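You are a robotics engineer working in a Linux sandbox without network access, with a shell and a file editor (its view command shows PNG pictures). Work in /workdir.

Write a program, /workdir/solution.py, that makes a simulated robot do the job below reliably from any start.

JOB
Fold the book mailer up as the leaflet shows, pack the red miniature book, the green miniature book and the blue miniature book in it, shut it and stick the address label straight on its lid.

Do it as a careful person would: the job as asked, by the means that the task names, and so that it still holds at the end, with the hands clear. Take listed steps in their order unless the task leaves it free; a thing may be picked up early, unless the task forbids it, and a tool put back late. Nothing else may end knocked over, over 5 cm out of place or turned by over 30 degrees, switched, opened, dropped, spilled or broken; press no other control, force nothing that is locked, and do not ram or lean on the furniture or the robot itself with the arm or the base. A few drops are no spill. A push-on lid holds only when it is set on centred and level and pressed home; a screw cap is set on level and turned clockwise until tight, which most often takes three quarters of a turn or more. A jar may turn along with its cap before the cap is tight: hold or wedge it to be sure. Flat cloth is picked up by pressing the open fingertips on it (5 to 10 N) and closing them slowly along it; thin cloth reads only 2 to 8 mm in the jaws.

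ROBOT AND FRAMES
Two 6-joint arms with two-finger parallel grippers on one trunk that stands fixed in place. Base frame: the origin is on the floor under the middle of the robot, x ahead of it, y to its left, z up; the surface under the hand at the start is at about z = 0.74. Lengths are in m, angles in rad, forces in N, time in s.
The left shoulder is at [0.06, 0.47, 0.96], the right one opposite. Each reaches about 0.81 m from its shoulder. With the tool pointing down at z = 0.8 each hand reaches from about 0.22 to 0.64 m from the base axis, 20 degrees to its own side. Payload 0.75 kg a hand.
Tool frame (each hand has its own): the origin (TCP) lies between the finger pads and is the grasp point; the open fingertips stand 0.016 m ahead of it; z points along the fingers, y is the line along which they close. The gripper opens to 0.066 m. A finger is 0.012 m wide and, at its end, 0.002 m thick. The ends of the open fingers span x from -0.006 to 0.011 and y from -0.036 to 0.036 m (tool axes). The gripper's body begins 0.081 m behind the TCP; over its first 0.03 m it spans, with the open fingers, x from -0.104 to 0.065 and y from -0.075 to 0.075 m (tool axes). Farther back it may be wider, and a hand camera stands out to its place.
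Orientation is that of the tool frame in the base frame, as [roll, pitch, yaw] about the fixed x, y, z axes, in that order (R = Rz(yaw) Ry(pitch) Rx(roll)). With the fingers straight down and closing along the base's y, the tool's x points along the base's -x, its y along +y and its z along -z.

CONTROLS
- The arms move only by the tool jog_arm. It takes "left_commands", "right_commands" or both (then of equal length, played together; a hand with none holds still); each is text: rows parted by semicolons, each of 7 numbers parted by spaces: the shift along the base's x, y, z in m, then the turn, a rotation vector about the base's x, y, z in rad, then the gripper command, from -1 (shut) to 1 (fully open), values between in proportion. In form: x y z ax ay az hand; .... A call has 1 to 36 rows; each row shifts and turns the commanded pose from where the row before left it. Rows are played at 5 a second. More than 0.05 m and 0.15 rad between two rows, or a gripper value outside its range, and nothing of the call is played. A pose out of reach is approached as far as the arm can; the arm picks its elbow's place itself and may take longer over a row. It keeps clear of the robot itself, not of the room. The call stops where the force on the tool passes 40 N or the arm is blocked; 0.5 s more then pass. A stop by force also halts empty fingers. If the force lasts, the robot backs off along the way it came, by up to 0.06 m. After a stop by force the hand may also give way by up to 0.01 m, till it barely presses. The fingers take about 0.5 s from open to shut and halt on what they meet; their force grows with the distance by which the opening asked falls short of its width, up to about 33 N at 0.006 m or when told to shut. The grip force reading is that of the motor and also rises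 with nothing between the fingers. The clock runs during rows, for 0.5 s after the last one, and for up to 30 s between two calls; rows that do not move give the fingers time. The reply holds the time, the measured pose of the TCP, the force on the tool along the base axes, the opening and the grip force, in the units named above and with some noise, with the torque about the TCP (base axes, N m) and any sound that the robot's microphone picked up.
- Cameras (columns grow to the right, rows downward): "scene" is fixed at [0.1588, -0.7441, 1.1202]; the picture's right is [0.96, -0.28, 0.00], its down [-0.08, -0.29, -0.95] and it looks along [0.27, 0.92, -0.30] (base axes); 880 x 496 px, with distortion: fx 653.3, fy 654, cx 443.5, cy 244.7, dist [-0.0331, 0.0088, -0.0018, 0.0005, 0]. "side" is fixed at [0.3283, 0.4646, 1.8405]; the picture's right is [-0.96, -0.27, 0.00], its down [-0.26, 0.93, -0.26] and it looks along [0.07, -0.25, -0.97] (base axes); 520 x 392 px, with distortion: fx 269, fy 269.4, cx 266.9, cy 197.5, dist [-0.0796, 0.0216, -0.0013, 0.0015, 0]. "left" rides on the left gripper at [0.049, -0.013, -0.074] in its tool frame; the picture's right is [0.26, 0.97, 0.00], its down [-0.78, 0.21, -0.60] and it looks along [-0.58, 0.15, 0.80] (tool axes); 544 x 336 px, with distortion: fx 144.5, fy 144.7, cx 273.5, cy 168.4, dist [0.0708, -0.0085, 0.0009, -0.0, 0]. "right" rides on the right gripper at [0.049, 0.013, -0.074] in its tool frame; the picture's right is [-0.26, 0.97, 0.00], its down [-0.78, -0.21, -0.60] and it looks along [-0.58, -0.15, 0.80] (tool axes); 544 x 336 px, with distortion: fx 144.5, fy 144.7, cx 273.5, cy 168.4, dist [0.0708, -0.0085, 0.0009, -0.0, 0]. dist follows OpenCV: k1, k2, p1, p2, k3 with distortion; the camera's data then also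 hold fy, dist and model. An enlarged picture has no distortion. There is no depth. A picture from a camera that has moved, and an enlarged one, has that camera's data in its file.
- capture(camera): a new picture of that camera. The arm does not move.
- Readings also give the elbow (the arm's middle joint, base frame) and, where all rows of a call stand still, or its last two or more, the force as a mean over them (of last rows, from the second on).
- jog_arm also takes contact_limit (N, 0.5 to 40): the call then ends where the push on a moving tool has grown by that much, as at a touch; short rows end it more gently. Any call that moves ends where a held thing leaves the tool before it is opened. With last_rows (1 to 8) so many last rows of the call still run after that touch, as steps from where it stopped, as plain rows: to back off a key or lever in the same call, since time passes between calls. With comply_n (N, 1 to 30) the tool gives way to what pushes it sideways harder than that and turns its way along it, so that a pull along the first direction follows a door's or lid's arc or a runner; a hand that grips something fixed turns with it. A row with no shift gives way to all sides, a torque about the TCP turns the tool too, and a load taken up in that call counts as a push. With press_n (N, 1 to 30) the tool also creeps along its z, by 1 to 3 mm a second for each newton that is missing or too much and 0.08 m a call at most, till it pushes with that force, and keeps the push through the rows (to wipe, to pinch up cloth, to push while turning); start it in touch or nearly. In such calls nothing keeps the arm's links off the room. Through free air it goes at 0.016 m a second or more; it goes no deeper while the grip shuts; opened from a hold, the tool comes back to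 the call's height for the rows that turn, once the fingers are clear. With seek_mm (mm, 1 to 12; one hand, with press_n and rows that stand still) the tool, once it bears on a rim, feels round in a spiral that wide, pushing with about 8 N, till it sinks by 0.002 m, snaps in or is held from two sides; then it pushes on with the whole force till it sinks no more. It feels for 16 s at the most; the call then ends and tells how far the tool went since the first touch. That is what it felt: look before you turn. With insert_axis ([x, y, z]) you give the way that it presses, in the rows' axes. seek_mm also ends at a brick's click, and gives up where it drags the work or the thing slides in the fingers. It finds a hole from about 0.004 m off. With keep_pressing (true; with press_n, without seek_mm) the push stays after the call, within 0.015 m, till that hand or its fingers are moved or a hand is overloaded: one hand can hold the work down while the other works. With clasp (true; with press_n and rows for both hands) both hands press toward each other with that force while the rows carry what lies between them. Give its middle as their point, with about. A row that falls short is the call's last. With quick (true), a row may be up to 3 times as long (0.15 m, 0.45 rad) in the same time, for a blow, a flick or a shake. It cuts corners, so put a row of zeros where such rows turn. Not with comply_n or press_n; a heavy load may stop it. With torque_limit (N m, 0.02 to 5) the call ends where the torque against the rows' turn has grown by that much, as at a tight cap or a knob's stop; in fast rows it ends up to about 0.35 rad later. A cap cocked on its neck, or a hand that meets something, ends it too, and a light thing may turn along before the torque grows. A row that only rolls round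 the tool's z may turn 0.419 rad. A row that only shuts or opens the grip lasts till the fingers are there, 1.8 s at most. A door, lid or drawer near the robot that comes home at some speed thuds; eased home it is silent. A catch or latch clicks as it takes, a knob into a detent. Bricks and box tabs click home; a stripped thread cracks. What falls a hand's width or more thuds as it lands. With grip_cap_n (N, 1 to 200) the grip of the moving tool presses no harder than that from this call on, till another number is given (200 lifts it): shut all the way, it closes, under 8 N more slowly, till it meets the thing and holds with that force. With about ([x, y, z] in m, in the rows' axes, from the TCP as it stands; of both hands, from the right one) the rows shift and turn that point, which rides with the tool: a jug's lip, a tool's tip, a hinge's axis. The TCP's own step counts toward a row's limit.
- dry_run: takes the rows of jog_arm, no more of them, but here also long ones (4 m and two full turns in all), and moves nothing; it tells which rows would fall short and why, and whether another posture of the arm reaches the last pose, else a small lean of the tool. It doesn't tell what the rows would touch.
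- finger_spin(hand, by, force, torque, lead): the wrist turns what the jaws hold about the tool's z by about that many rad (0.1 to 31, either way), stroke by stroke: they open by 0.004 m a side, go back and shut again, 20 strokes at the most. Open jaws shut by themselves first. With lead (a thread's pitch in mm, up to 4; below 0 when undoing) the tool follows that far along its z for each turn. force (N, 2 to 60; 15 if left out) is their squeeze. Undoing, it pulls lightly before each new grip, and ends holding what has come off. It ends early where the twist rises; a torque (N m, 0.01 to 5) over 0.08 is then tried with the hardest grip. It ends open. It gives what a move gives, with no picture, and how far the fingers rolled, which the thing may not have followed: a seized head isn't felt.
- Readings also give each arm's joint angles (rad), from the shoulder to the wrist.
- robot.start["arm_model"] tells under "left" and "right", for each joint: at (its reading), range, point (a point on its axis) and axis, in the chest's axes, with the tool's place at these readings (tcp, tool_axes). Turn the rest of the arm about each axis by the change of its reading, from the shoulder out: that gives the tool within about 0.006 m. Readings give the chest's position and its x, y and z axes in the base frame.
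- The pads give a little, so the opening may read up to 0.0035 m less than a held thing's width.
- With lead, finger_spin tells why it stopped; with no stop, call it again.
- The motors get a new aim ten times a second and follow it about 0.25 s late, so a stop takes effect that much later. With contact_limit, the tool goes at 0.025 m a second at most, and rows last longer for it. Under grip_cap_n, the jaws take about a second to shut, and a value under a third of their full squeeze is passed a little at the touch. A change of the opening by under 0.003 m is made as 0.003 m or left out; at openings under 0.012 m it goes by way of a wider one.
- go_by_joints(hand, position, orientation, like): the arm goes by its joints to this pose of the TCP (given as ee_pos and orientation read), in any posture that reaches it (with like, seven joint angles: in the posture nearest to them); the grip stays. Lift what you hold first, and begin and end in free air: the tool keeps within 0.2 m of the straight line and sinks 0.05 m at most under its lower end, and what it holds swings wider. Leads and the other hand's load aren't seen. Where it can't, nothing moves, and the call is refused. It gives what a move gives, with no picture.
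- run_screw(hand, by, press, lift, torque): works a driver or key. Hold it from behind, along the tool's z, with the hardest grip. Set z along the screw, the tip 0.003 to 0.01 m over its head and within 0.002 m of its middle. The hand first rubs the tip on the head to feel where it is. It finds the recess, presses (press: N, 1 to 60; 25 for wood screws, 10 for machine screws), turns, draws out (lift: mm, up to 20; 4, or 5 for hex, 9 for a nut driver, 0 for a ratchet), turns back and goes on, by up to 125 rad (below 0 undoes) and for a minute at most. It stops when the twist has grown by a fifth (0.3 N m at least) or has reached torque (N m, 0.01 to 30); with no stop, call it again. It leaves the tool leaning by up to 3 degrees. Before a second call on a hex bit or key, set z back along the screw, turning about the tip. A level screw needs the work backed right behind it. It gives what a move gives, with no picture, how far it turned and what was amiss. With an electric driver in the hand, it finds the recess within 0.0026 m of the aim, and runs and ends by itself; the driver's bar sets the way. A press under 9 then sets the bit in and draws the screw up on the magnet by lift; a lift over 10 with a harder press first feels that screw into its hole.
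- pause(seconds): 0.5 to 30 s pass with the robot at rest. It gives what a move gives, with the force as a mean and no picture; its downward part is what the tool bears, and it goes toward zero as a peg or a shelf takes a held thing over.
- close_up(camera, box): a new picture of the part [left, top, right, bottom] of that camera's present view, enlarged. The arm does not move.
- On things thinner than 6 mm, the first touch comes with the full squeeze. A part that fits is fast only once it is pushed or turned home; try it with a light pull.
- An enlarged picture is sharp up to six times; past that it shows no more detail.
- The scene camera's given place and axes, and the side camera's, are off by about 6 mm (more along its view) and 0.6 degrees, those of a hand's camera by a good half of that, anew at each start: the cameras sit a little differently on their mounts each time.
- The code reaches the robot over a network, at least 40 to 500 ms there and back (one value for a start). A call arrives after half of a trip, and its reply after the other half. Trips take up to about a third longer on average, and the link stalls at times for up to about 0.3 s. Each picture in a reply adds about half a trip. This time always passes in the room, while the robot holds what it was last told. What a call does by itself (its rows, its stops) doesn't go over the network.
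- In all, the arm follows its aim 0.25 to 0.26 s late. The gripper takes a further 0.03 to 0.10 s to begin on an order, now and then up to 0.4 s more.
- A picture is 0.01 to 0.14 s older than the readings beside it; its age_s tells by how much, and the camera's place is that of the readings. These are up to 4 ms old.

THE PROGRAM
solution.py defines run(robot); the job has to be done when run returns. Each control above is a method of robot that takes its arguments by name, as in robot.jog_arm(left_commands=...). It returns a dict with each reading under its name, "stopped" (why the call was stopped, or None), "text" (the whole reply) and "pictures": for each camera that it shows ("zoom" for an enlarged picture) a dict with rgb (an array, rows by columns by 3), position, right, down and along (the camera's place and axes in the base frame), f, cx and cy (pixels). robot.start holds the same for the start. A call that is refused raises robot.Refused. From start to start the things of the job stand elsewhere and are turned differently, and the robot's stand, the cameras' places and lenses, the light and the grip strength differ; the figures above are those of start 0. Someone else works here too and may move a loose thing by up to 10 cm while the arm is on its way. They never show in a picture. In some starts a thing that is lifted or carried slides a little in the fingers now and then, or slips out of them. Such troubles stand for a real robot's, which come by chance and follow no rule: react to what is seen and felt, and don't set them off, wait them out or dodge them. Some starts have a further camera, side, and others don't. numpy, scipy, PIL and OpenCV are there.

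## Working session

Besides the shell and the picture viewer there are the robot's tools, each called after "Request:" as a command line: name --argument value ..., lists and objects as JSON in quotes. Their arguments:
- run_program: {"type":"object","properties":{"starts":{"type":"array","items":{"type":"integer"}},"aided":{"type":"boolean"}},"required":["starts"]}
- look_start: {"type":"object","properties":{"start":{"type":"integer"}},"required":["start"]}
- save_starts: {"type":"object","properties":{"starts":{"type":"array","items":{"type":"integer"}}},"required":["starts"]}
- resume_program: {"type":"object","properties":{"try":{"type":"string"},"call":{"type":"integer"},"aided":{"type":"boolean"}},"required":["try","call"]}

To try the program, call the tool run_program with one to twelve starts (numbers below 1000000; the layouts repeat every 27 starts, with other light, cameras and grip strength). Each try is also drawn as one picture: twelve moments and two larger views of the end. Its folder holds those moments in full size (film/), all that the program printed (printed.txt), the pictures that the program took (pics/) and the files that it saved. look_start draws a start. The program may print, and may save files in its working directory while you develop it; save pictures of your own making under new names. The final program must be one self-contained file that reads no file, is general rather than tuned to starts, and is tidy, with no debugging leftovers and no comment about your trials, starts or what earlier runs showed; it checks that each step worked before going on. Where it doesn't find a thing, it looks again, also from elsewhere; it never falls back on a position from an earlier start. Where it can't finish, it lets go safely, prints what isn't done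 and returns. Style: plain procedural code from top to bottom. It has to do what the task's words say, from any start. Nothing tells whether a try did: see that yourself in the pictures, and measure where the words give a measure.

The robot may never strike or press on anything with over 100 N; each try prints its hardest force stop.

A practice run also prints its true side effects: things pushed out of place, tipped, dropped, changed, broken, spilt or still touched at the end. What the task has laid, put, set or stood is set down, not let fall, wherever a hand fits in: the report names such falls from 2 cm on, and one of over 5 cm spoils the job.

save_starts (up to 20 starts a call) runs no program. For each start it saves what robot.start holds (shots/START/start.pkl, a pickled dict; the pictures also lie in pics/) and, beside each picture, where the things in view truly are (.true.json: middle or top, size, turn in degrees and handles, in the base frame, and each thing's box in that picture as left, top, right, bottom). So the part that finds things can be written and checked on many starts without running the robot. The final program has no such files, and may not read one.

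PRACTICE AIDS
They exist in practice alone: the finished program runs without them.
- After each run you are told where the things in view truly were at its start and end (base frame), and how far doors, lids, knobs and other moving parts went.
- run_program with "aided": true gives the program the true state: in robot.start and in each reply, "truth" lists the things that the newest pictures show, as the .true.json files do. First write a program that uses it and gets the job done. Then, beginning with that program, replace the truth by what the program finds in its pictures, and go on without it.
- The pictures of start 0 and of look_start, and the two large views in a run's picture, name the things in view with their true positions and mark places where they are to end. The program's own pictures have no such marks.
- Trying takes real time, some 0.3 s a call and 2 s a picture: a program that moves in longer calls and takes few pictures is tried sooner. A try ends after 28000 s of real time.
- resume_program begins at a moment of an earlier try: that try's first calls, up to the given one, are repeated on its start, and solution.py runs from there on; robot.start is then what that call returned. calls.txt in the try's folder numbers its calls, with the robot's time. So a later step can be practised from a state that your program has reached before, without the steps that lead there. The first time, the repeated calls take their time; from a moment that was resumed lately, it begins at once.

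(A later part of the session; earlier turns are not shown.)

```bash
cd /workdir && cat dev/i_place.py dev/j_fold.py
```

```text
# ---------------------------------------------------------------- keeping track of the mailer and making room for a step

PLACES = np.stack(np.meshgrid(np.arange(0.29, 0.445, 0.01), np.arange(-0.12, 0.245, 0.01),
                              np.radians(np.arange(-125, -54, 5))), -1).reshape(-1, 3)
AMPLE = 18 * MM


def fold(name):
    return S['folds'].get(name, 0.0)


def expect(folds):
    S['folds'] = {**S['folds'], **folds}


def views_of(cameras):
    o, B = box_frame()
    around = (np.r_[card_points(S['folds']), card_points({}) * 0.6] * 1.15) @ B.T + o
    return [make_view(look(name, around if name in HANDS else None), 3 if name in S['pinch'] else 1) for name in cameras]


def locate(*loose, untouched=False):
    """Look at the mailer with the hands' cameras; the named creases may stand anywhere. Returns how far it has moved."""
    for hand in filter(wall_closed, HANDS):
        expect({hand + ' outer': 89, hand + ' top': 90, hand + ' inner': 90, 'back': 90, 'front': 90})
    views, before = views_of(HANDS), S['box']
    held = bool(S['pinch']) or any(S['push'][hand].any() for hand in HANDS)
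    fit = best_fit(views, before, S['folds'], loose, untouched, held)
    report(views, loose, fit)  # DEV
    if not (agrees(fit, 0.28) or held and untouched):
        raise Trouble('the mailer does not look as expected')
    S['box'], S['folds'] = fit[:2]
    return distance(before, S['box'])


def confirm(*loose):
    """Look again just before touching the mailer."""
    if locate(*loose, untouched=True) > 20 * MM:
        raise Trouble('the mailer has been moved')


def parked(hand, place=None):
    for u, v in [(205, -20), (205, -60), (235, -80), (260, -120), (300, -150)]:
        target = pose(hand, (u, v, 185), pointing(180, 23, 0), 66, place=place)
        if ease(hand, *target[:2]) > 0:
            break
    return target


def park(*hands):
    """Wait beside the mailer, looking at it, out of the other hand's way."""
    for hand in hands:
        if hand in S['pinch']:
            let_go(hand)
        if np.linalg.norm(parked(hand)[0] - aimed(hand)[0]) > 25 * MM or S['grip'][hand] < OPEN / 2:
            go({hand: parked(hand)})


def ease(hand, p, R):
    """How far tool poses lie within the arm's reach and the wrist's range, as a length."""
    wrist = p - 0.2 * R[..., 2] - S['model'][hand]['point'][1]
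    span = np.linalg.norm(wrist, axis=-1)
    rise = np.arcsin(wrist[..., 2] / span) + np.arccos(np.clip((0.306 ** 2 + span ** 2 - 0.3 ** 2) / (0.612 * span), -1, 1))
    forearm = unit(wrist - 0.306 * (np.cos(rise)[..., None] * unit(wrist * [1, 1, 0]) + np.sin(rise)[..., None] * UP))
    bend = np.degrees(np.arccos((forearm * R[..., 2]).sum(-1)))
    twist = np.degrees(np.arccos(np.clip((unit(cross(forearm, R[..., 2])) * R[..., 1]).sum(-1), -1, 1)))
    return np.min([0.59 - span, (np.degrees(rise) - 10.7) * 4 * MM, (bend - 12) * 2 * MM, (172 - twist) * 2 * MM], 0)


def at_places(points, places):
    """Points given in the mailer's axes, for each place of the mailer."""
    B = Rotation.from_euler('z', places[:, 2:]).as_matrix()
    return points @ B.transpose(0, 2, 1) + np.c_[places[:, :2], np.full(len(places), TABLE + HALF)][:, None]


def thinned(points, cell):
    return points[np.unique((points / cell).round(), axis=0, return_index=True)[1]]


def hands_room(stances, places):
    """For each place of the mailer, the least room that the hands have in the stances (hand, pose) on it."""
    o, B = box_frame()
    room, low = np.full(len(places), np.inf), []
    for hand, (p, R, gap, _) in stances:
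        frame = at_places(np.r_[[p - o], p - o + R.T] @ B, places)
        room = np.minimum(room, ease(hand, frame[:, 0], (frame[:, 1:] - frame[:, :1]).transpose(0, 2, 1)))
        low += [[*(p - o + R @ ball[:3]) @ B, ball[3]] for ball in tool_balls(gap)]
    low = thinned(np.array([ball for ball in low if ball[2] - ball[3] < 0.11]), 12 * MM)
    within = room > -AMPLE
    middles = at_places(low[:, :3], places[within])
    gaps = [to_thing(middles, ROBOT_STAND) - 12 * MM] + [to_thing(middles, thing) for thing in S['things'].values()]
    room[within] = np.minimum(room[within], (np.min(gaps, 0) - low[:, 3]).min(1))
    return room


def card_room(places):
    """For each place of the mailer, its distance from the other things."""
    frames = panel_frames(S['folds']).values()
    edges = np.concatenate([EDGE[EDGE_PANEL == k] @ R.T + t for k, (R, t) in enumerate(frames)])
    points = at_places(thinned(edges[edges[:, 2] < 0.1], 20 * MM), places)
    return np.min([to_thing(points, thing).min(1) for thing in [ROBOT_STAND, *S['things'].values()]], 0)


def pinch_place(hand):
    """Where along the front wall a hand takes it: near its own corner, unless a wing stands there or soon will."""
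    return -20 if len(S['packed']) == len(COLOURS) or fold(hand + ' wing') > 45 else 52


def on_front(hand, height=34, force=0, gap=0, v=-51.5, place=None):
    """The pose that pinches the front wall."""
    return pose(hand, (S['pinch'].get(hand, pinch_place(hand)), v, height), facing(pointing(180, 25)[:, 2], (0, 1, 0)), gap, push=(0, 0, -force), place=place)


def pinch_stances(hand):
    return [(hand, on_front(hand, 85, 0, 44)), (hand, on_front(hand, gap=44))]


def steady_front(hand):
    """Pinch the front wall upright and press the mailer onto the table with it."""
    if S['pinch'].get(hand) == pinch_place(hand):
        return
    park(OTHER[hand])
    if hand in S['pinch']:
        let_go(hand)

    def over(height):
        return on_front(hand, height, 0, 44, swung('front', fold('front'), (0, -114, 0))[0][1])

    go({hand: over(90)}, True)
    confirm()
    move(hand, over(85), over(55), on_front(hand, gap=44), speed=0.08)
    move(hand, *[on_front(hand, gap=gap) for gap in (25, 8, 0, 0, 0)], on_front(hand, force=10))
    if jaws(hand) < 1.2:
        raise Trouble('the front wall is not between the fingers')
    S['pinch'][hand] = pinch_place(hand)
    expect({'front': 90})


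def carry(hand, target):
    """Draw the mailer to another place by its pinched front wall."""
    start, idle = S['box'], OTHER[hand]
    steady_front(hand)
    go({idle: parked(idle, max(start, target, key=lambda place: -SIDE[idle] * place[1]))})
    move(hand, *[on_front(hand, 37, place=start + part * (target - start)) for part in np.linspace(0, 1, 6)],
         on_front(hand, place=target), on_front(hand, force=10, place=target), speed=0.08)
    S['box'] = target
    park(idle)


def on_flap(hand, height, force=0, place=None):
    if fold('lid') >= 20:
        return pose(hand, (80 if fold('lid') > 68 else 98.5, -20, height + 62.5), pointing(180, 30, 90), push=(0, 0, -force), place=place)
    for v, lean in [(83, 15), (20, 15), (20, 28), (-30, 28)][int(fold('back') >= 8):]:
        if ease(hand, *pose(hand, (135, v, 20), pointing(160, lean))[:2]) > 5 * MM:
            break
    return pose(hand, (135, v, height), pointing(160, lean), push=(0, 0, -force), place=place)


def slide(target):
    """Slide the mailer over the table with a fingertip at either side, on a flat flap, on the top of a side wall or on the lid."""
    def together(*stages):
        if play({hand: glide(hand, [on_flap(hand, *stage) for stage in stages]) for hand in HANDS}):
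            raise Trouble('the mailer does not slide')

    go({hand: on_flap(hand, 20 + fold('base')) for hand in HANDS}, True)
    confirm()
    start = S['box']
    together((20, 0), (5, 0), (3.5, 6))
    together(*[(3.5, 6, start + part * (target - start)) for part in np.linspace(0, 1, 2 + int(distance(start, target) / 0.007))[1:]])
    ends = {hand: on_flap(hand, 3.5, 6, target) for hand in HANDS}
    play({hand: glide(hand, [(end[0] + np.clip(1.2 * lag(hand, end), -0.02, 0.02) * [1, 1, 0], *end[1:])]) for hand, end in ends.items()})
    S['box'] = target
    expect({'base': 0})
    unload(*HANDS, rise=30)


def best_place(stances, moving):
    """The place with most room for the stances that is near, square and free to go to: its merit, room and the place."""
    places = np.r_[[S['box']], PLACES[PLACES[:, 0] > S['nearest']]]
    room = hands_room(stances, places)
    room[1:] = np.minimum(room[1:], hands_room(moving, places[1:]) + AMPLE / 2)
    chosen = np.r_[0, 1 + np.argsort(-room[1:])[:2500]]
    places, clear = places[chosen], card_room(places[chosen])
    room = np.minimum(room[chosen], clear)
    merit = np.minimum(room, AMPLE) - 0.025 * distance(places, S['box']) - 0.015 * np.abs(places[:, 2] + np.pi / 2)
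    merit[0] += 7 * MM
    for k in np.argsort(-merit):
        if card_room(places[0] + np.linspace(0, 1, 8)[:, None] * (places[k] - places[0])).min() >= min(clear[0], 8 * MM) - MM:
            return merit[k], room[k], places[k] if k else None


def bring(stances, hands):
    """Move the mailer to where one of the hands has room for a step with stances(hand); returns that hand."""
    for _ in range(4):
        plans = []
        for hand in hands:
            movers = [OTHER[hand], hand] if fold('front') > 60 and fold('lid') < 20 else [None]
            movers.sort(key=lambda mover: mover and hands_room(pinch_stances(mover), S['box'][None])[0] < 0)
            moving = pinch_stances(movers[0]) if movers[0] else [(each, on_flap(each, 4)) for each in HANDS]
            plans.append((*best_place(stances(hand), moving), hand, movers[0]))
        _, room, target, hand, mover = max(plans, key=lambda plan: plan[0])
        print('   plan', stances.__name__, hand, '%.0f' % (room / MM), None if target is None else (target * [1000, 1000, 57.3]).round())  # DEV
        if target is None:
            break
        carry(mover, target) if mover else slide(target)
        locate('base')
    return hand


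# ---------------------------------------------------------------- the front and back walls

ON_LID, ON_BASE = pointing(140, 20, 20), pointing(130, 22, -40)
AT_EDGE, UNDER = pointing(172, 14, 90), pointing(180, 55, 90)
LOWER = lower_finger(UNDER)
TIPPING, BEHIND_FRONT, ON_FLAP = pointing(188, 28, 85), pointing(94, 39, -90), pointing(180, 8, 170)


def hold(hand, u, v, axes, brace=(0, 0), gap=0):
    """Press the mailer onto the table with the fingertips."""
    move(hand, pose(hand, (u, v, 6), axes, gap), pose(hand, (u, v, 3.5), axes, gap, push=(0, 0, -3)), speed=0.06)
    for force in (18, 13, 8):
        if not play({hand: glide(hand, [pose(hand, (u, v, 3.5), axes, gap, push=(*brace, -force))])}):
            break
    expect({'base': 0})


def at_wing(hand, angle, push=0.0, out=0.0, down=0.0, above=0.0):
    """The pose with a fingertip against the edge of the wing, as that rises."""
    x, r = swung('right wing', angle, (146 + out, 174, above))
    return pose(hand, x, AT_EDGE, 36, LOWER, -push * r[:, 0] - down * UP)


def under_wing(hand, u, height):
    return pose(hand, (u, 180, height), UNDER, 66, LOWER)


def under_lid(hand, angle):
    x, r = swung('back', angle, (86, 180, 0))
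    return pose(hand, x, facing(pointing(180, 55 + 15 * min(1, angle / 45))[:, 2], -LOWER * r[:, 2]), 66, LOWER)


def back_stances(hand):
    holder = OTHER[hand]
    return [(holder, pose(holder, (75, 170, 3), ON_LID)), (holder, pose(holder, (20, -10, 3), ON_BASE))] + [
        (hand, target) for target in (at_wing(hand, 0, out=7), under_wing(hand, 154, 2), under_lid(hand, 5), under_lid(hand, 45),
                                      under_lid(hand, 92), drawn_back(under_lid(hand, 45), 75))]


def lift_wing(hand):
    """Bend the flat wing up a little by friction: a fingertip on the table presses on its edge, then rises with it."""
    holder, wing = OTHER[hand], hand + ' wing'
    go({holder: pose(holder, (75, 170, 20), ON_LID), hand: at_wing(hand, 0, out=9, above=12)}, True)
    confirm()
    move(holder, pose(holder, (75, 170, 15), ON_LID))
    hold(holder, 75, 170, ON_LID, brace=(-3, 0))
    for force in (9, 11, 13):
        locate()
        move(hand, at_wing(hand, 0, out=4, above=3), at_wing(hand, 0, 0, 3, 2), at_wing(hand, 0, 3, 0, 3), at_wing(hand, 0, force, 0, 2), speed=0.02)
        follow(hand, lambda angle: at_wing(hand, angle, force), 0, 23, LOWER, speed=0.02, stray=np.array([-1 / 7, 0, 0]))
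        move(hand, at_wing(hand, 12, 4), at_wing(hand, 8, out=8), at_wing(hand, 0, out=12, above=12), speed=0.03)
        expect({wing: 9})
        locate(wing)
        if fold(wing) > 6.5:
            return unload(holder)
    raise Trouble('the wing does not lift')


def raise_back():
    """Get a finger under the lid by its wing and swing lid and back wall up."""
    hand = bring(back_stances, [hand for hand in HANDS if fold(hand + ' wing') > 6.5] or HANDS)
    holder = OTHER[hand]
    if fold(hand + ' wing') < 6.5:
        lift_wing(hand)
    go({hand: under_wing(hand, 158, 12), holder: pose(holder, (20, -10, 20), ON_BASE)}, True)
    hold(holder, 20, -10, ON_BASE)
    confirm()
    move(hand, under_wing(hand, 151, 4), under_wing(hand, 148, 2), under_wing(hand, 136, 2), speed=0.02)
    move(hand, under_wing(hand, 86, 3))
    move(hand, *[under_lid(hand, angle) for angle in (*np.linspace(5, 92, 12), 75, 60, 45)], speed=0.08)
    expect({'back': 35})
    withdraw(hand, 75)
    unload(holder, rise=40)
    park(*HANDS)
    locate('back', 'base')


def on_back(hand, angle):
    return pose(hand, swung('back', angle, (65, 92, 4))[0], TIPPING)


def behind_front(hand, v, height, force=0):
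    return pose(hand, (30, v, height), BEHIND_FRONT, 66, 1, (0, 0, -force))


def under_front(hand, angle, force=0):
    return behind_front(hand, *swung('front', angle, (0, -102, 0))[0][1:], force)


def round_lid(hand, angle, u=78, wider=0, force=0):
    """The pose that has the lid between the fingers, from the side."""
    x = swung('back', angle, (u, np.interp(angle, [120, 150], [145, 135]), max(0, u - 92) * 0.12 - wider / 2))[0]
    r = swung('back', min(angle, 142), x)[1]
    return pose(hand, x, facing(pointing(180, np.interp(angle, [90, 140], [54, 38]))[:, 2], r[:, 2]),
                np.interp(angle, [110, 140], [14, 22]) + wider, -1, (0, 0, -force))


def crease_stances(hand):
    holder = OTHER[hand]
    return [(holder, pose(holder, (195, 0, height), ON_FLAP, 60)) for height in (3, 90)] + [
        (hand, round_lid(hand, *x)) for x in [(42, 165, 36), (34,), (90,), (125,), (160,), (76, 165, 26)]]


def front_stances(hand):
    holder = OTHER[hand]
    return crease_stances(holder) + [
        (holder, target) for target in (on_back(holder, 69), on_back(holder, 15), pose(holder, (55, 0, 3), TIPPING))] + [
        (hand, target) for target in (behind_front(hand, -116, 80), behind_front(hand, -92, 4), under_front(hand, 100), under_front(hand, 155))]


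def bear_down(hand, on_wall):
    """Press an overfolded wall down by and by, so that its ears give way and it comes to its stop."""
    stops = 0
    for angle, force in [(140, 4), (146, 8), (152, 10), (158, 11), (162, 12), (164, 14), (164, 14), (164, 14)]:
        stops += bool(press(hand, *[on_wall(hand, angle, force=force)] * 3))
        if stops > 1:
            break


def raise_front():
    """Tip the base up by pressing the back wall down, set it down with a finger under the front wall, and crease that."""
    hand = bring(front_stances, HANDS)
    holder, back = OTHER[hand], fold('back')
    go({holder: on_back(holder, back + 35 - fold('base')), hand: behind_front(hand, -116, 80 + fold('base'))}, True)
    confirm('base')
    if fold('front') < 30:
        if fold('base') < 10:
            move(holder, *[on_back(holder, angle) for angle in np.linspace(back + 5, back - 19, 4)], speed=0.06)
        move(hand, behind_front(hand, -112, 35), behind_front(hand, -100, 10), behind_front(hand, -92, 4), speed=0.08)
        move(holder, on_back(holder, back + 5), speed=0.08)
    else:
        move(hand, behind_front(hand, -122, 30), under_front(hand, 20), speed=0.08)
    move(holder, pose(holder, (55, 12, 50), TIPPING), pose(holder, (55, 0, 30), TIPPING), speed=0.08)
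    hold(holder, 55, 0, TIPPING)
    expect({'front': max(15, fold('front'))})
    locate()
    follow(hand, lambda angle: under_front(hand, angle), 30, 100, 1, speed=0.06, within=5)
    move(hand, *[under_front(hand, angle) for angle in (80, 60, 48)], speed=0.08)
    unload(holder, rise=10)
    hold(holder, 55, 33, TIPPING)
    follow(hand, lambda angle: under_front(hand, angle), 50, 128, 1, speed=0.06, within=3)
    move(holder, pose(holder, (55, 33, 3.5), TIPPING, push=(0, 0, -8)))
    bear_down(hand, under_front)
    move(hand, *[under_front(hand, angle) for angle in (145, 120, 100, 80, 60)], behind_front(hand, -115, 80), speed=0.1)
    expect({'front': 92, 'left front ear': -40, 'right front ear': -40})
    go({hand: pose(hand, (150, -70, 110), pointing(140, 20, 0), 60)})
    locate('front', 'left front ear', 'right front ear')
    if fold('front') > 60:
        crease_back(holder)
    else:
        unload(holder, rise=90)
        park(*HANDS)


def crease_back(hand=None):
    """Take the lid between the fingers and fold the back wall well past upright; the hand, if named, now holds the base down."""
    holding = hand is not None
    if not holding:
        hand = bring(crease_stances, HANDS)
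        park(*HANDS)
    holder = OTHER[hand]
    go({holder: pose(holder, (195, 0, 90), ON_FLAP, 60)})
    hold(holder, 195, 0, ON_FLAP, gap=60)
    if holding:
        unload(hand, rise=90)
    go({hand: pose(hand, (170, 40, 110), pointing(180, 40, 90), 50)})
    go({hand: round_lid(hand, fold('back') + 8, 165, 36)}, True)
    confirm('back')
    back = fold('back')
    move(hand, round_lid(hand, back, 155, 36), round_lid(hand, back, 78, 36), round_lid(hand, back), speed=0.08)
    follow(hand, lambda angle: round_lid(hand, angle), back, 130, -1, speed=0.08, within=4)
    bear_down(hand, round_lid)
    move(hand, *[round_lid(hand, angle) for angle in np.linspace(145, 78, 8)], round_lid(hand, 76, 78, 26), round_lid(hand, 76, 165, 26), speed=0.1)
    expect({'back': 80, 'lid': -5, hand + ' wing': -20, 'left back ear': -40, 'right back ear': -40})
    unload(holder, rise=60)
    park(*HANDS)
    locate('back', 'front', hand + ' wing', 'left back ear', 'right back ear')
```

```bash
cd /workdir && cat dev/k_side.py dev/l_pack.py
```

```text
# ---------------------------------------------------------------- the ears and the side walls

OUTER = lower_finger(pointing(180, 30, 90))
INNER = -lower_finger(pointing(180, 10, -90))


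def on_wing(hand, angle, gap=0, back=0):
    """The pose that takes a wing of the upright lid between the fingers, or so many mm short of it."""
    R, t = panel_frames({**S['folds'], 'right wing': angle})['right wing']
    return drawn_back(pose(hand, R @ [120, 165, 0] + t / MM + 1.5 * UP, facing(R @ (-0.5, -0.87, 0), -R[:, 2]), gap), back)


def bend_stances(hand):
    return pinch_stances(OTHER[hand]) + [(hand, on_wing(hand, *x)) for x in [(0, 44, 60), (0,), (-40,), (-17, 36, 60)]]


def bend_wing(hand):
    """Bend a wing backward, so that the side flap does not catch it."""
    bring(bend_stances, [hand])
    steady_front(OTHER[hand])
    go({hand: on_wing(hand, 5, 44, 60)}, True)
    confirm()
    move(hand, on_wing(hand, 5, 44, 60), *[on_wing(hand, 5, gap) for gap in (44, 20, 0, 0, 0)], speed=0.08)
    if jaws(hand) < 1.2:
        raise Trouble('the wing is not between the fingers')
    move(hand, *[on_wing(hand, *x) for x in [(-10,), (-25,), (-40,), (-40,), (-28,), (-17, 8), (-17, 36), (-17, 36), (-17, 36, 60)]], speed=0.08)
    expect({hand + ' wing': -17})
    park(hand)
    locate('back')


def round_flap(hand, way, crease, height, u, out, gap):
    """The pose with one fingertip so far along from a flap's crease and so far out from the mailer's middle."""
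    lean = np.interp(u, [-10, 38], [58 + 2 * way, 48]) - max(0, 35 - height) / 5
    return pose(hand, (crease + u, way * out, height), facing(pointing(180, lean)[:, 2], (0, -1, 0)), gap, way)


def flap_path(hand, way, wall, crease, height, length, angle, dip=0):
    """Poses that come up to an upright flap, sweep it round its crease, pinch it flat on its wall, and let go.

    A sweep that dips so many mm at first spares a wall that is not held."""
    def at(u, out, gap, above=0):
        return round_flap(hand, way, crease, height + above, u, out, gap)

    radius, bent = length - 13, np.radians(min(angle, 0))
    outside = wall + 27 - 0.75 * length * np.sin(bent)
    sweep = [at(4 + radius * np.cos(a), wall - radius * np.sin(a), np.interp(a, [0, 1.4], [12, 66]), np.interp(a, [0.8, 1.7], [-dip, 0]))
             for a in np.linspace(bent, 2.1, 10)]
    pinch = [at(-14, 25, 36)] + [at(-14, min(49.5, 54 - gap), gap) for gap in (20, 10, 0, 0, 0)]
    release = [at(-12, 52.5 - gap, gap) for gap in (20, 40, length + 9, length + 9)]
    return at(length + 21, outside + 2, 12, 35), [at(length * np.cos(bent) - 9, outside, 12, -dip)] + sweep, pinch, release + [drawn_back(release[-1], 85)]


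def pinch_flap(hand, path):
    go({hand: path()[0]}, True)
    confirm()
    start, sweep, pinch, release = path()
    move(hand, start, *sweep, speed=0.08)
    move(hand, *pinch, speed=0.06)
    move(hand, *release, speed=0.08)


def path_stances(hand, path):
    start, sweep, pinch, release = path
    return [(hand, target) for target in (start, *sweep[::3], pinch[-1], release[-1])]


def ear_path(hand, wall):
    return flap_path(hand, 1 if wall == 'back' else -1, swung('back', fold(wall), (0, 86, 0))[0][1], 100, 35, 47,
                     fold('%s %s ear' % (hand, wall)), 22 * (wall == 'back'))


def on_inner(raised, bend, d):
    """Place (u, height) on the outside of the inner wall, d mm from its crease."""
    R, t = panel_frames({'right outer': raised, 'right top': min(bend, 90), 'right inner': max(0, bend - 90)})['right inner']
    return (R @ [173.1 + d, 0, -2] + t / MM + 1.5 * UP)[[0, 2]]


def under_flap(hand, u, height, lean=30):
    return pose(hand, (u, -28, height), pointing(180, lean, 90), 66, OUTER)


def raise_stances(hand):
    return pinch_stances(OTHER[hand]) + [(hand, under_flap(hand, *x)) for x in [
        (248, 90), (248, 5), (216, 5), on_inner(50, 0, 36), (*on_inner(90, 75, 36), 45), (175, 125)]]


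def ear_stances(hand):
    return raise_stances(hand) + path_stances(hand, ear_path(hand, 'back')) + path_stances(hand, ear_path(hand, 'front'))


def fold_ear(hand, wall):
    """Fold an ear of the front or back wall in."""
    ear = '%s %s ear' % (hand, wall)
    bring(ear_stances, [hand])
    steady_front(OTHER[hand])
    S['swept'].add(ear)
    pinch_flap(hand, lambda: ear_path(hand, wall))
    expect({ear: 100, wall: max(fold(wall), 84)})
    park(hand)
    locate(ear, 'back')


def raise_flap(hand):
    """Lift the mailer to get a finger under a side flap, stand that up and break its upper crease."""
    holder = OTHER[hand]
    bring(raise_stances, [hand])
    steady_front(holder)
    go({hand: under_flap(hand, 248, 90)})
    confirm()
    move(holder, on_front(holder), on_front(holder, 60, v=-48.5), speed=0.06)
    move(hand, *[under_flap(hand, *x) for x in [(248, 10), (240, 5), (216, 5)]], speed=0.08)
    move(holder, on_front(holder), on_front(holder, force=10), speed=0.06)
    move(hand, *[under_flap(hand, *on_inner(a, 0, np.interp(a, [10, 40], [42, 36]))) for a in range(10, 91, 10)],
         *[under_flap(hand, *on_inner(90, bend, 36), 30 + bend / 5) for bend in (20, 40, 60, 78)], speed=0.08)
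    move(hand, *[under_flap(hand, *x) for x in [(*on_inner(90, 40, 40), 33), (140, 112), (175, 125)]], speed=0.1)
    expect({hand + ' outer': 50, hand + ' top': 26})
    park(hand)
    locate(hand + ' outer', hand + ' wing')


def astride(hand, height, gap, force=0, u=100, lean=0.5):
    """The pose that takes a side wall between the fingers."""
    return pose(hand, (u, -22, height), pointing(180, lean, -90), gap, push=(0, 0, -force))


def behind_flap(hand, u, height, lean, gap):
    return pose(hand, (u, -22, height), pointing(180, lean, -90 + np.interp(u, [70, 190], [0, 15]) * (height > 70)), gap, INNER)


def rolling(hand, bend, d):
    """The pose with one finger on the inner wall as it is rolled down, and the other backing the outer wall."""
    lean = np.interp(bend, [70, 110, 145], [24, 17, -3])
    u, height = on_inner(90, bend, d)
    backing = np.interp(bend, [60, 85, 108, 125], [132, 128, 109, 105])
    return behind_flap(hand, u, height, lean, max(13, (backing - u) / np.cos(np.radians(lean))))


def looks_closed(hand):
    return fold(hand + ' outer') > 78 and fold(hand + ' top') + fold(hand + ' inner') > 155


def wall_closed(hand):
    """Whether a side wall looks closed, after it has clicked or has been pressed home twice."""
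    return S['pressed'][hand] >= 2 and looks_closed(hand)


def way_to_roll(hand):
    """Poses that stand the side flap up and roll it; one that is rolled already is taken by its outer wall."""
    roll = [rolling(hand, *x) for x in [(35, 20), (60, 20), (85, 26), (108, 36), (125, 44), (140, 48), (150, 48), (158, 46)]]
    if looks_closed(hand):
        return [astride(hand, height, 30) for height in (118, 75, 40, 20)]
    if fold(hand + ' inner') > 35:
        return [pose(hand, (u, -22, height), pointing(180, 24, -90), 66, -INNER) for u, height in [(170, 115), (165, 46), (135, 48), (112, 52)]] + roll[3:]
    return [behind_flap(hand, *x) for x in [(195, 135, 8, 10), (192, 80, 8, 10), (140, 86, 12, 24)]] + roll


def roll_stances(hand):
    return pinch_stances(OTHER[hand]) + [(hand, target) for target in (
        *way_to_roll(hand), astride(hand, 6, 0), astride(hand, 17, 0, lean=-3), astride(hand, 118, 26))]


def squeeze_wall(hand):
    """Squeeze the side wall shut low down; rolling the hand meanwhile lifts the tab along the floor to its slot."""
    for _ in range(4):
        middle = 104.5 - jaws(hand) / 2
        limit_grip(hand, 8)
        move(hand, *[astride(hand, 17, 0, 6, middle, -3)] * 3, astride(hand, 17, 0, 0, middle, -3))
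        middle = 104.5 - jaws(hand) / 2
        limit_grip(hand, FULL_GRIP)
        move(hand, *[astride(hand, 17 + 2 * f, 0, 0, middle + f * (100 - middle), -3 + 10 * f) for f in (0.2, 0.4, 0.6, 0.8, 1, 1, 1)])
        print('   squeezed %.1f' % jaws(hand))  # DEV
        if jaws(hand) < 11:
            break
    move(hand, *[astride(hand, 19, 0)] * 3)


def roll_flap(hand):
    """Roll the inner wall down over the ears, stroke its tab into the slot and press the wall home from above."""
    holder = OTHER[hand]
    bring(roll_stances, [hand])
    steady_front(holder)
    go({hand: way_to_roll(hand)[0]})
    confirm()
    way, clicks = way_to_roll(hand), S['clicks']
    move(hand, *way[:3], speed=0.08)
    move(hand, *way[3:], speed=0.04)
    expect({hand + ' ' + name: 90 for name in ('outer', 'top', 'inner', 'back ear', 'front ear')})
    squeeze_wall(hand)
    for force in (8, 12, 16, 16):
        if S['clicks'] > clicks:
            break
        print('   stroke', force)  # DEV
        limit_grip(hand, 4)
        press(hand, *[astride(hand, 26, 0)] * 2, speed=0.03)
        limit_grip(hand, force)
        press(hand, *[astride(hand, 26, 0)] * 2, astride(hand, 24, 0, 0.8 * force), astride(hand, 8, 0, 1.25 * force), speed=0.02)
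    limit_grip(hand, 8)
    press(hand, *[astride(hand, 15, 0)] * 2)
    u = np.clip(tip(hand)[0], 95, 105)
    limit_grip(hand, FULL_GRIP)
    press(hand, *[astride(hand, 15, 26, u=u)] * 3)
    move(hand, astride(hand, 17, 26, u=u), astride(hand, 78, 26, u=u), speed=0.1)
    move(hand, *[astride(hand, 78, 1, u=u)] * 2, astride(hand, 70, 1, u=u), speed=0.06)
    settle([hand], tries=1)
    press(hand, astride(hand, 66, 1, 2, u), astride(hand, 65, 1, 17, u), speed=0.06)
    print('   top pressed', u, tip(hand))  # DEV
    clicked = S['clicks'] > clicks
    S['pressed'][hand] += 1 + clicked
    unload(hand, rise=40)
    expect({'back': 90, 'lid': 0})
    park(*HANDS)
    locate('back', *[hand + ' outer'] * (not clicked))


# ---------------------------------------------------------------- packing the books

PACKING_LEAN = 18
SLOTS = {'red': 59, 'green': -59, 'blue': 0}
BOOK_VIEWS = [(0.36, 0.44, 8), (0.48, 0.46, 20), (0.30, 0.56, 0), (0.42, 0.28, 20)]


def comfortable(hand, p, R):
    """Whether a tool pose lies well within the arm's reach, and clear of the robot's stand."""
    try:
        q = posture(hand, p, R)
    except Trouble:
        return False
    if (to_thing(p + HAND_BALLS[:, :3] @ R.T, ROBOT_STAND) - HAND_BALLS[:, 3]).min() < 11 * MM:
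        return False
    return np.linalg.norm(p - 0.2 * R[:, 2] - S['model'][hand]['point'][1]) < 0.585 and q[4] > 0.2 and abs(q[5]) < 2.98


def lies_inside(place):
    return to_thing(np.r_[place[:2], TABLE], dict(place=S['box'], size=np.array([0.17, 0.07, 0.01]))) < 0


def across_mailer(place):
    """A place's u and v on the mailer, in mm."""
    return (place - S['box'])[:2] @ about_z(S['box'][2])[:2, :2] / MM


def book_top(place):
    """The height of a book's top, by what it lies on."""
    if lies_inside(place):
        return TABLE + 2 * HALF + BOOK[2] * MM
    on_board = 'board' not in S['things'] or to_thing(np.r_[place[:2], TABLE], S['things']['board']) < 0
    return TABLE + BOARD_HEIGHT * on_board + BOOK[2] * MM


def note_book(colour, place):
    S['things'][colour] = dict(place=place, size=np.r_[BOOK[:2] * MM, book_top(place) - TABLE])


def see_book(pics, colour, middle, reach):
    """Look for a book in pictures and note where it lies; False if it is not seen."""
    place = middle
    for within in (reach, 0.02):
        place = find_rectangle(pics, colour, BOOK[:2], level(book_top(place)), place[:2], within)
        if place is None:
            return False
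    note_book(colour, place)
    return True


def find_books(wanted):
    """Look over the table, from several places if need be, till the wanted books are found."""
    pics = []
    for hand, (x, y, lean) in [('left', view) for view in BOOK_VIEWS] + [('right', (0.36, -0.1, 15)), ('left', (0.3, 0.12, 0))]:
        if hand == 'right' or y < 0.2:
            park(OTHER[hand])
        go({hand: (np.array([x, y, 1.0]), pointing(0, lean), OPEN)})
        pics.append(look(hand))
        if len(pics) > 1:
            wanted = [colour for colour in wanted if not see_book(pics, colour, np.array([0.48, 0.25]), np.array([0.32, 0.5]))]
        if not wanted:
            return
    raise Trouble('the %s book was not found' % wanted[0])


def note_board():
    """The board that the books lie on in a row."""
    middles = np.array([S['things'][colour]['place'][:2] for colour in COLOURS])
    along = np.linalg.svd(middles - middles.mean(0))[2][0]
    S['things']['board'] = dict(place=np.r_[middles.mean(0), np.arctan2(along[1], along[0])], size=np.array([0.32, 0.12, BOARD_HEIGHT]))


def book_grip(top, yaw):
    """A hand and its tool's axes across a book, as near as the arm allows to those that it is packed with."""
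    ways = [(abs(lean - PACKING_LEAN) + 1.2 * abs(skew) + 2 * abs(tilt), end, lean, skew, tilt) for end in (90, -90)
            for lean in (18, 24, 12, 6, 0) for skew in (0, 5, -5, 10, -10) for tilt in (0, 5, -5)]
    for hand in HANDS:
        for _, end, lean, skew, tilt in sorted(ways):
            azimuth = np.degrees(yaw) + end + skew
            R = turn(about_z(np.radians(azimuth))[:, 0] * np.radians(tilt)) @ pointing(azimuth, lean, 180)
            if all(comfortable(hand, top + height * MM * UP - R @ TIP, R) for height in (-10, 60)):
                return hand, R
    raise Trouble('a book is out of reach')


def take_book(colour, depth):
    """Pick a book up across its width, with the fingertips so many mm below its top; returns the hand."""
    def at(height, gap=OPEN):
        return top + height * MM * UP - R @ TIP, R, gap, FREE

    seen_by = None
    for _ in range(6):
        place = S['things'][colour]['place']
        top = np.r_[place[:2], book_top(place)]
        hand, R = book_grip(top, place[2])
        if hand == seen_by and np.linalg.norm(aimed(hand)[0] - at(60)[0]) + 0.05 * np.linalg.norm(turn_of(R @ aimed(hand)[1].T)) < 20 * MM:
            break
        park(*[other for other in HANDS if other != hand])
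        go({hand: at(60)})
        seen_by = hand if see_book([look(hand)], colour, place, 0.13) else find_books([colour])
    else:
        raise Trouble('the %s book cannot be made out' % colour)
    del S['things'][colour]
    move(hand, at(8), speed=0.1)
    settle([hand])
    move(hand, at(-depth), speed=0.04)
    settle([hand], tries=1)
    limit_grip(hand, 22)
    S['held'][hand] = at(-depth, 0)
    move(hand, *[at(-depth, 0)] * 5, at(15, 0), speed=0.05)
    move(hand, at(45, 0), speed=0.15)
    S['load'][hand] = np.array([[*(R.T @ (about_z(place[2]) @ [x, y, depth - 8]) + TIP / MM), 13] for x in (-17, 17) for y in (-29, 0, 29)]) * MM
    check_book(hand)
    return hand


def check_book(hand):
    print('   grip %.1f' % jaws(hand))  # DEV
    if not 45 < jaws(hand) < 59:
        del S['held'][hand]
        raise Trouble('the book is not in the hand')


def in_mailer(hand, u, height, gap, force=0, v=0):
    """A pose in the open mailer; u counts to the right for either hand."""
    return pose(hand, (u * SIDE[hand], v, height), pointing(90, PACKING_LEAN, 180), gap, push=(0, 0, -force))


def pack_stances(hand):
    return [(hand, in_mailer(hand, u, height, 54)) for u in (-32, 32) for height in (10, 100)] + [
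        (hand, in_mailer(hand, u, 100, 66, v=-22)) for u in (-20, 20)]


def lay_book(hand, u, height, gap):
    """Lower the held book into the mailer till the fingertips are at a height, and let go of it."""
    for _ in range(3):
        go({hand: in_mailer(hand, u, 100, 0)})
        check_book(hand)
        if locate(untouched=True) < 10 * MM:
            break
    move(hand, in_mailer(hand, u, 100, 0), in_mailer(hand, u, height + 20, 0), speed=0.08)
    settle([hand])
    move(hand, in_mailer(hand, u, height, 0), speed=0.04)
    del S['held'][hand]
    S['load'][hand] = NO_LOAD
    move(hand, *[in_mailer(hand, u, height, gap)] * 4, in_mailer(hand, u, 32, gap), speed=0.06)
    limit_grip(hand, FULL_GRIP)


def push_book(hand, start, end, v):
    """Push a book along the mailer's floor with the shut fingers."""
    def behind(u, height, spare=0):
        return in_mailer(hand, side * (u - BOOK[0] / 2 - 6 - spare), height, 0, v=np.clip(v + 8 - side, 0, 13))

    side, start, end = np.sign(end), start * np.sign(end), abs(end)
    move(hand, behind(start, 85, 10), behind(start, 32, 10), behind(start, 10, 10), speed=0.08)
    settle([hand], tries=1)
    follow(hand, lambda u: behind(u, 10), start - 8, end, speed=0.03)
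    move(hand, behind(end, 12, 6), behind(end, 30, 10), speed=0.08)


def draw_book(hand, u, by, v):
    """Draw a book back from the side wall with the fingertips pressed on it."""
    def on_book(drawn, height=20, force=5):
        return in_mailer(hand, np.sign(u) * (abs(u) - 16 - drawn), height, 0, force, np.clip(v, -5, 10))

    move(hand, on_book(0, 85, 0), on_book(0, 26, 0), speed=0.08)
    settle([hand], tries=1)
    move(hand, on_book(0, force=0), on_book(0), speed=0.03)
    follow(hand, on_book, 0, by + 1, speed=0.02)
    unload(hand)


def look_in(hand, colour, u):
    """Look down into the mailer for a book near u: its u and v in mm, and how far it reaches to either side."""
    move(hand, in_mailer(hand, u / 3, 85, S['grip'][hand] / MM), in_mailer(hand, u / 3, 100, 66, v=-22), speed=0.15)
    locate(untouched=True)
    o, B = box_frame()
    pics, top = [look(hand)], level(book_top(S['box']))
    place = find_rectangle(pics, colour, BOOK[:2], top, (o + u * MM * B[:, 0])[:2], 0.04, S['box'][2] + np.radians(np.arange(-24, 25, 4)))
    if place is None:
        place = find_rectangle(pics, colour, BOOK[:2], top, o[:2], 0.08, ANY_TURN)
    if place is None or not lies_inside(place):
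        raise Trouble('the %s book is not in the mailer' % colour)
    u, v = across_mailer(place)
    skew = place[2] - S['box'][2]
    print('   book', colour, np.round([u, v, (np.degrees(skew) + 90) % 180 - 90], 1), true_books())  # DEV
    return u, v, np.abs([np.cos(skew), np.sin(skew)]) @ BOOK[:2] / 2


def seat_book(hand, colour, u, pushes):
    """Bring a book to its end of the floor, but not into the way of the lid's wing; returns the u of its inner edge."""
    side, aim = np.sign(SLOTS[colour]), abs(SLOTS[colour])
    for attempt in range(4):
        u, v, half = look_in(hand, colour, u)
        short = min(abs(SLOTS[colour]), 88 - half) - side * u
        if attempt == 3 or half > 38 or -3.5 < short < (2.5 if pushes else np.inf):
            return u - side * half
        if short > 0:
            aim += 0.8 * short * (short < 14)
            push_book(hand, u, side * aim, v)
        else:
            draw_book(hand, u, -short, v)
        u = SLOTS[colour]


def pack_book(colour):
    """Lay a book on the mailer's floor: the first two are pushed to the ends, the last goes between them."""
    slot = SLOTS[colour]
    if colour not in S['things']:
        find_books([colour])
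    hand, inside = 'left', lies_inside(S['things'][colour]['place'])
    if inside:
        u = across_mailer(S['things'].pop(colour)['place'])[0]
    else:
        u = np.sign(slot) * 28 if slot else np.clip(np.mean(list(S['packed'].values())), -6, 6)
    bring(pack_stances, [hand])
    park(OTHER[hand])
    if hand in S['pinch']:
        let_go(hand)
    if inside:
        go({hand: in_mailer(hand, 0, 100, 66)})
    else:
        hand = take_book(colour, 10 if slot else 7)
        lay_book(hand, u, *((8, 61) if slot else (22, 59)))
    if slot:
        S['packed'][colour] = seat_book(hand, colour, u, True)
    else:
        S['packed'][colour] = look_in(hand, colour, u)[0]
        for neighbour in COLOURS[:2]:
            seat_book(hand, neighbour, SLOTS[neighbour], False)
```

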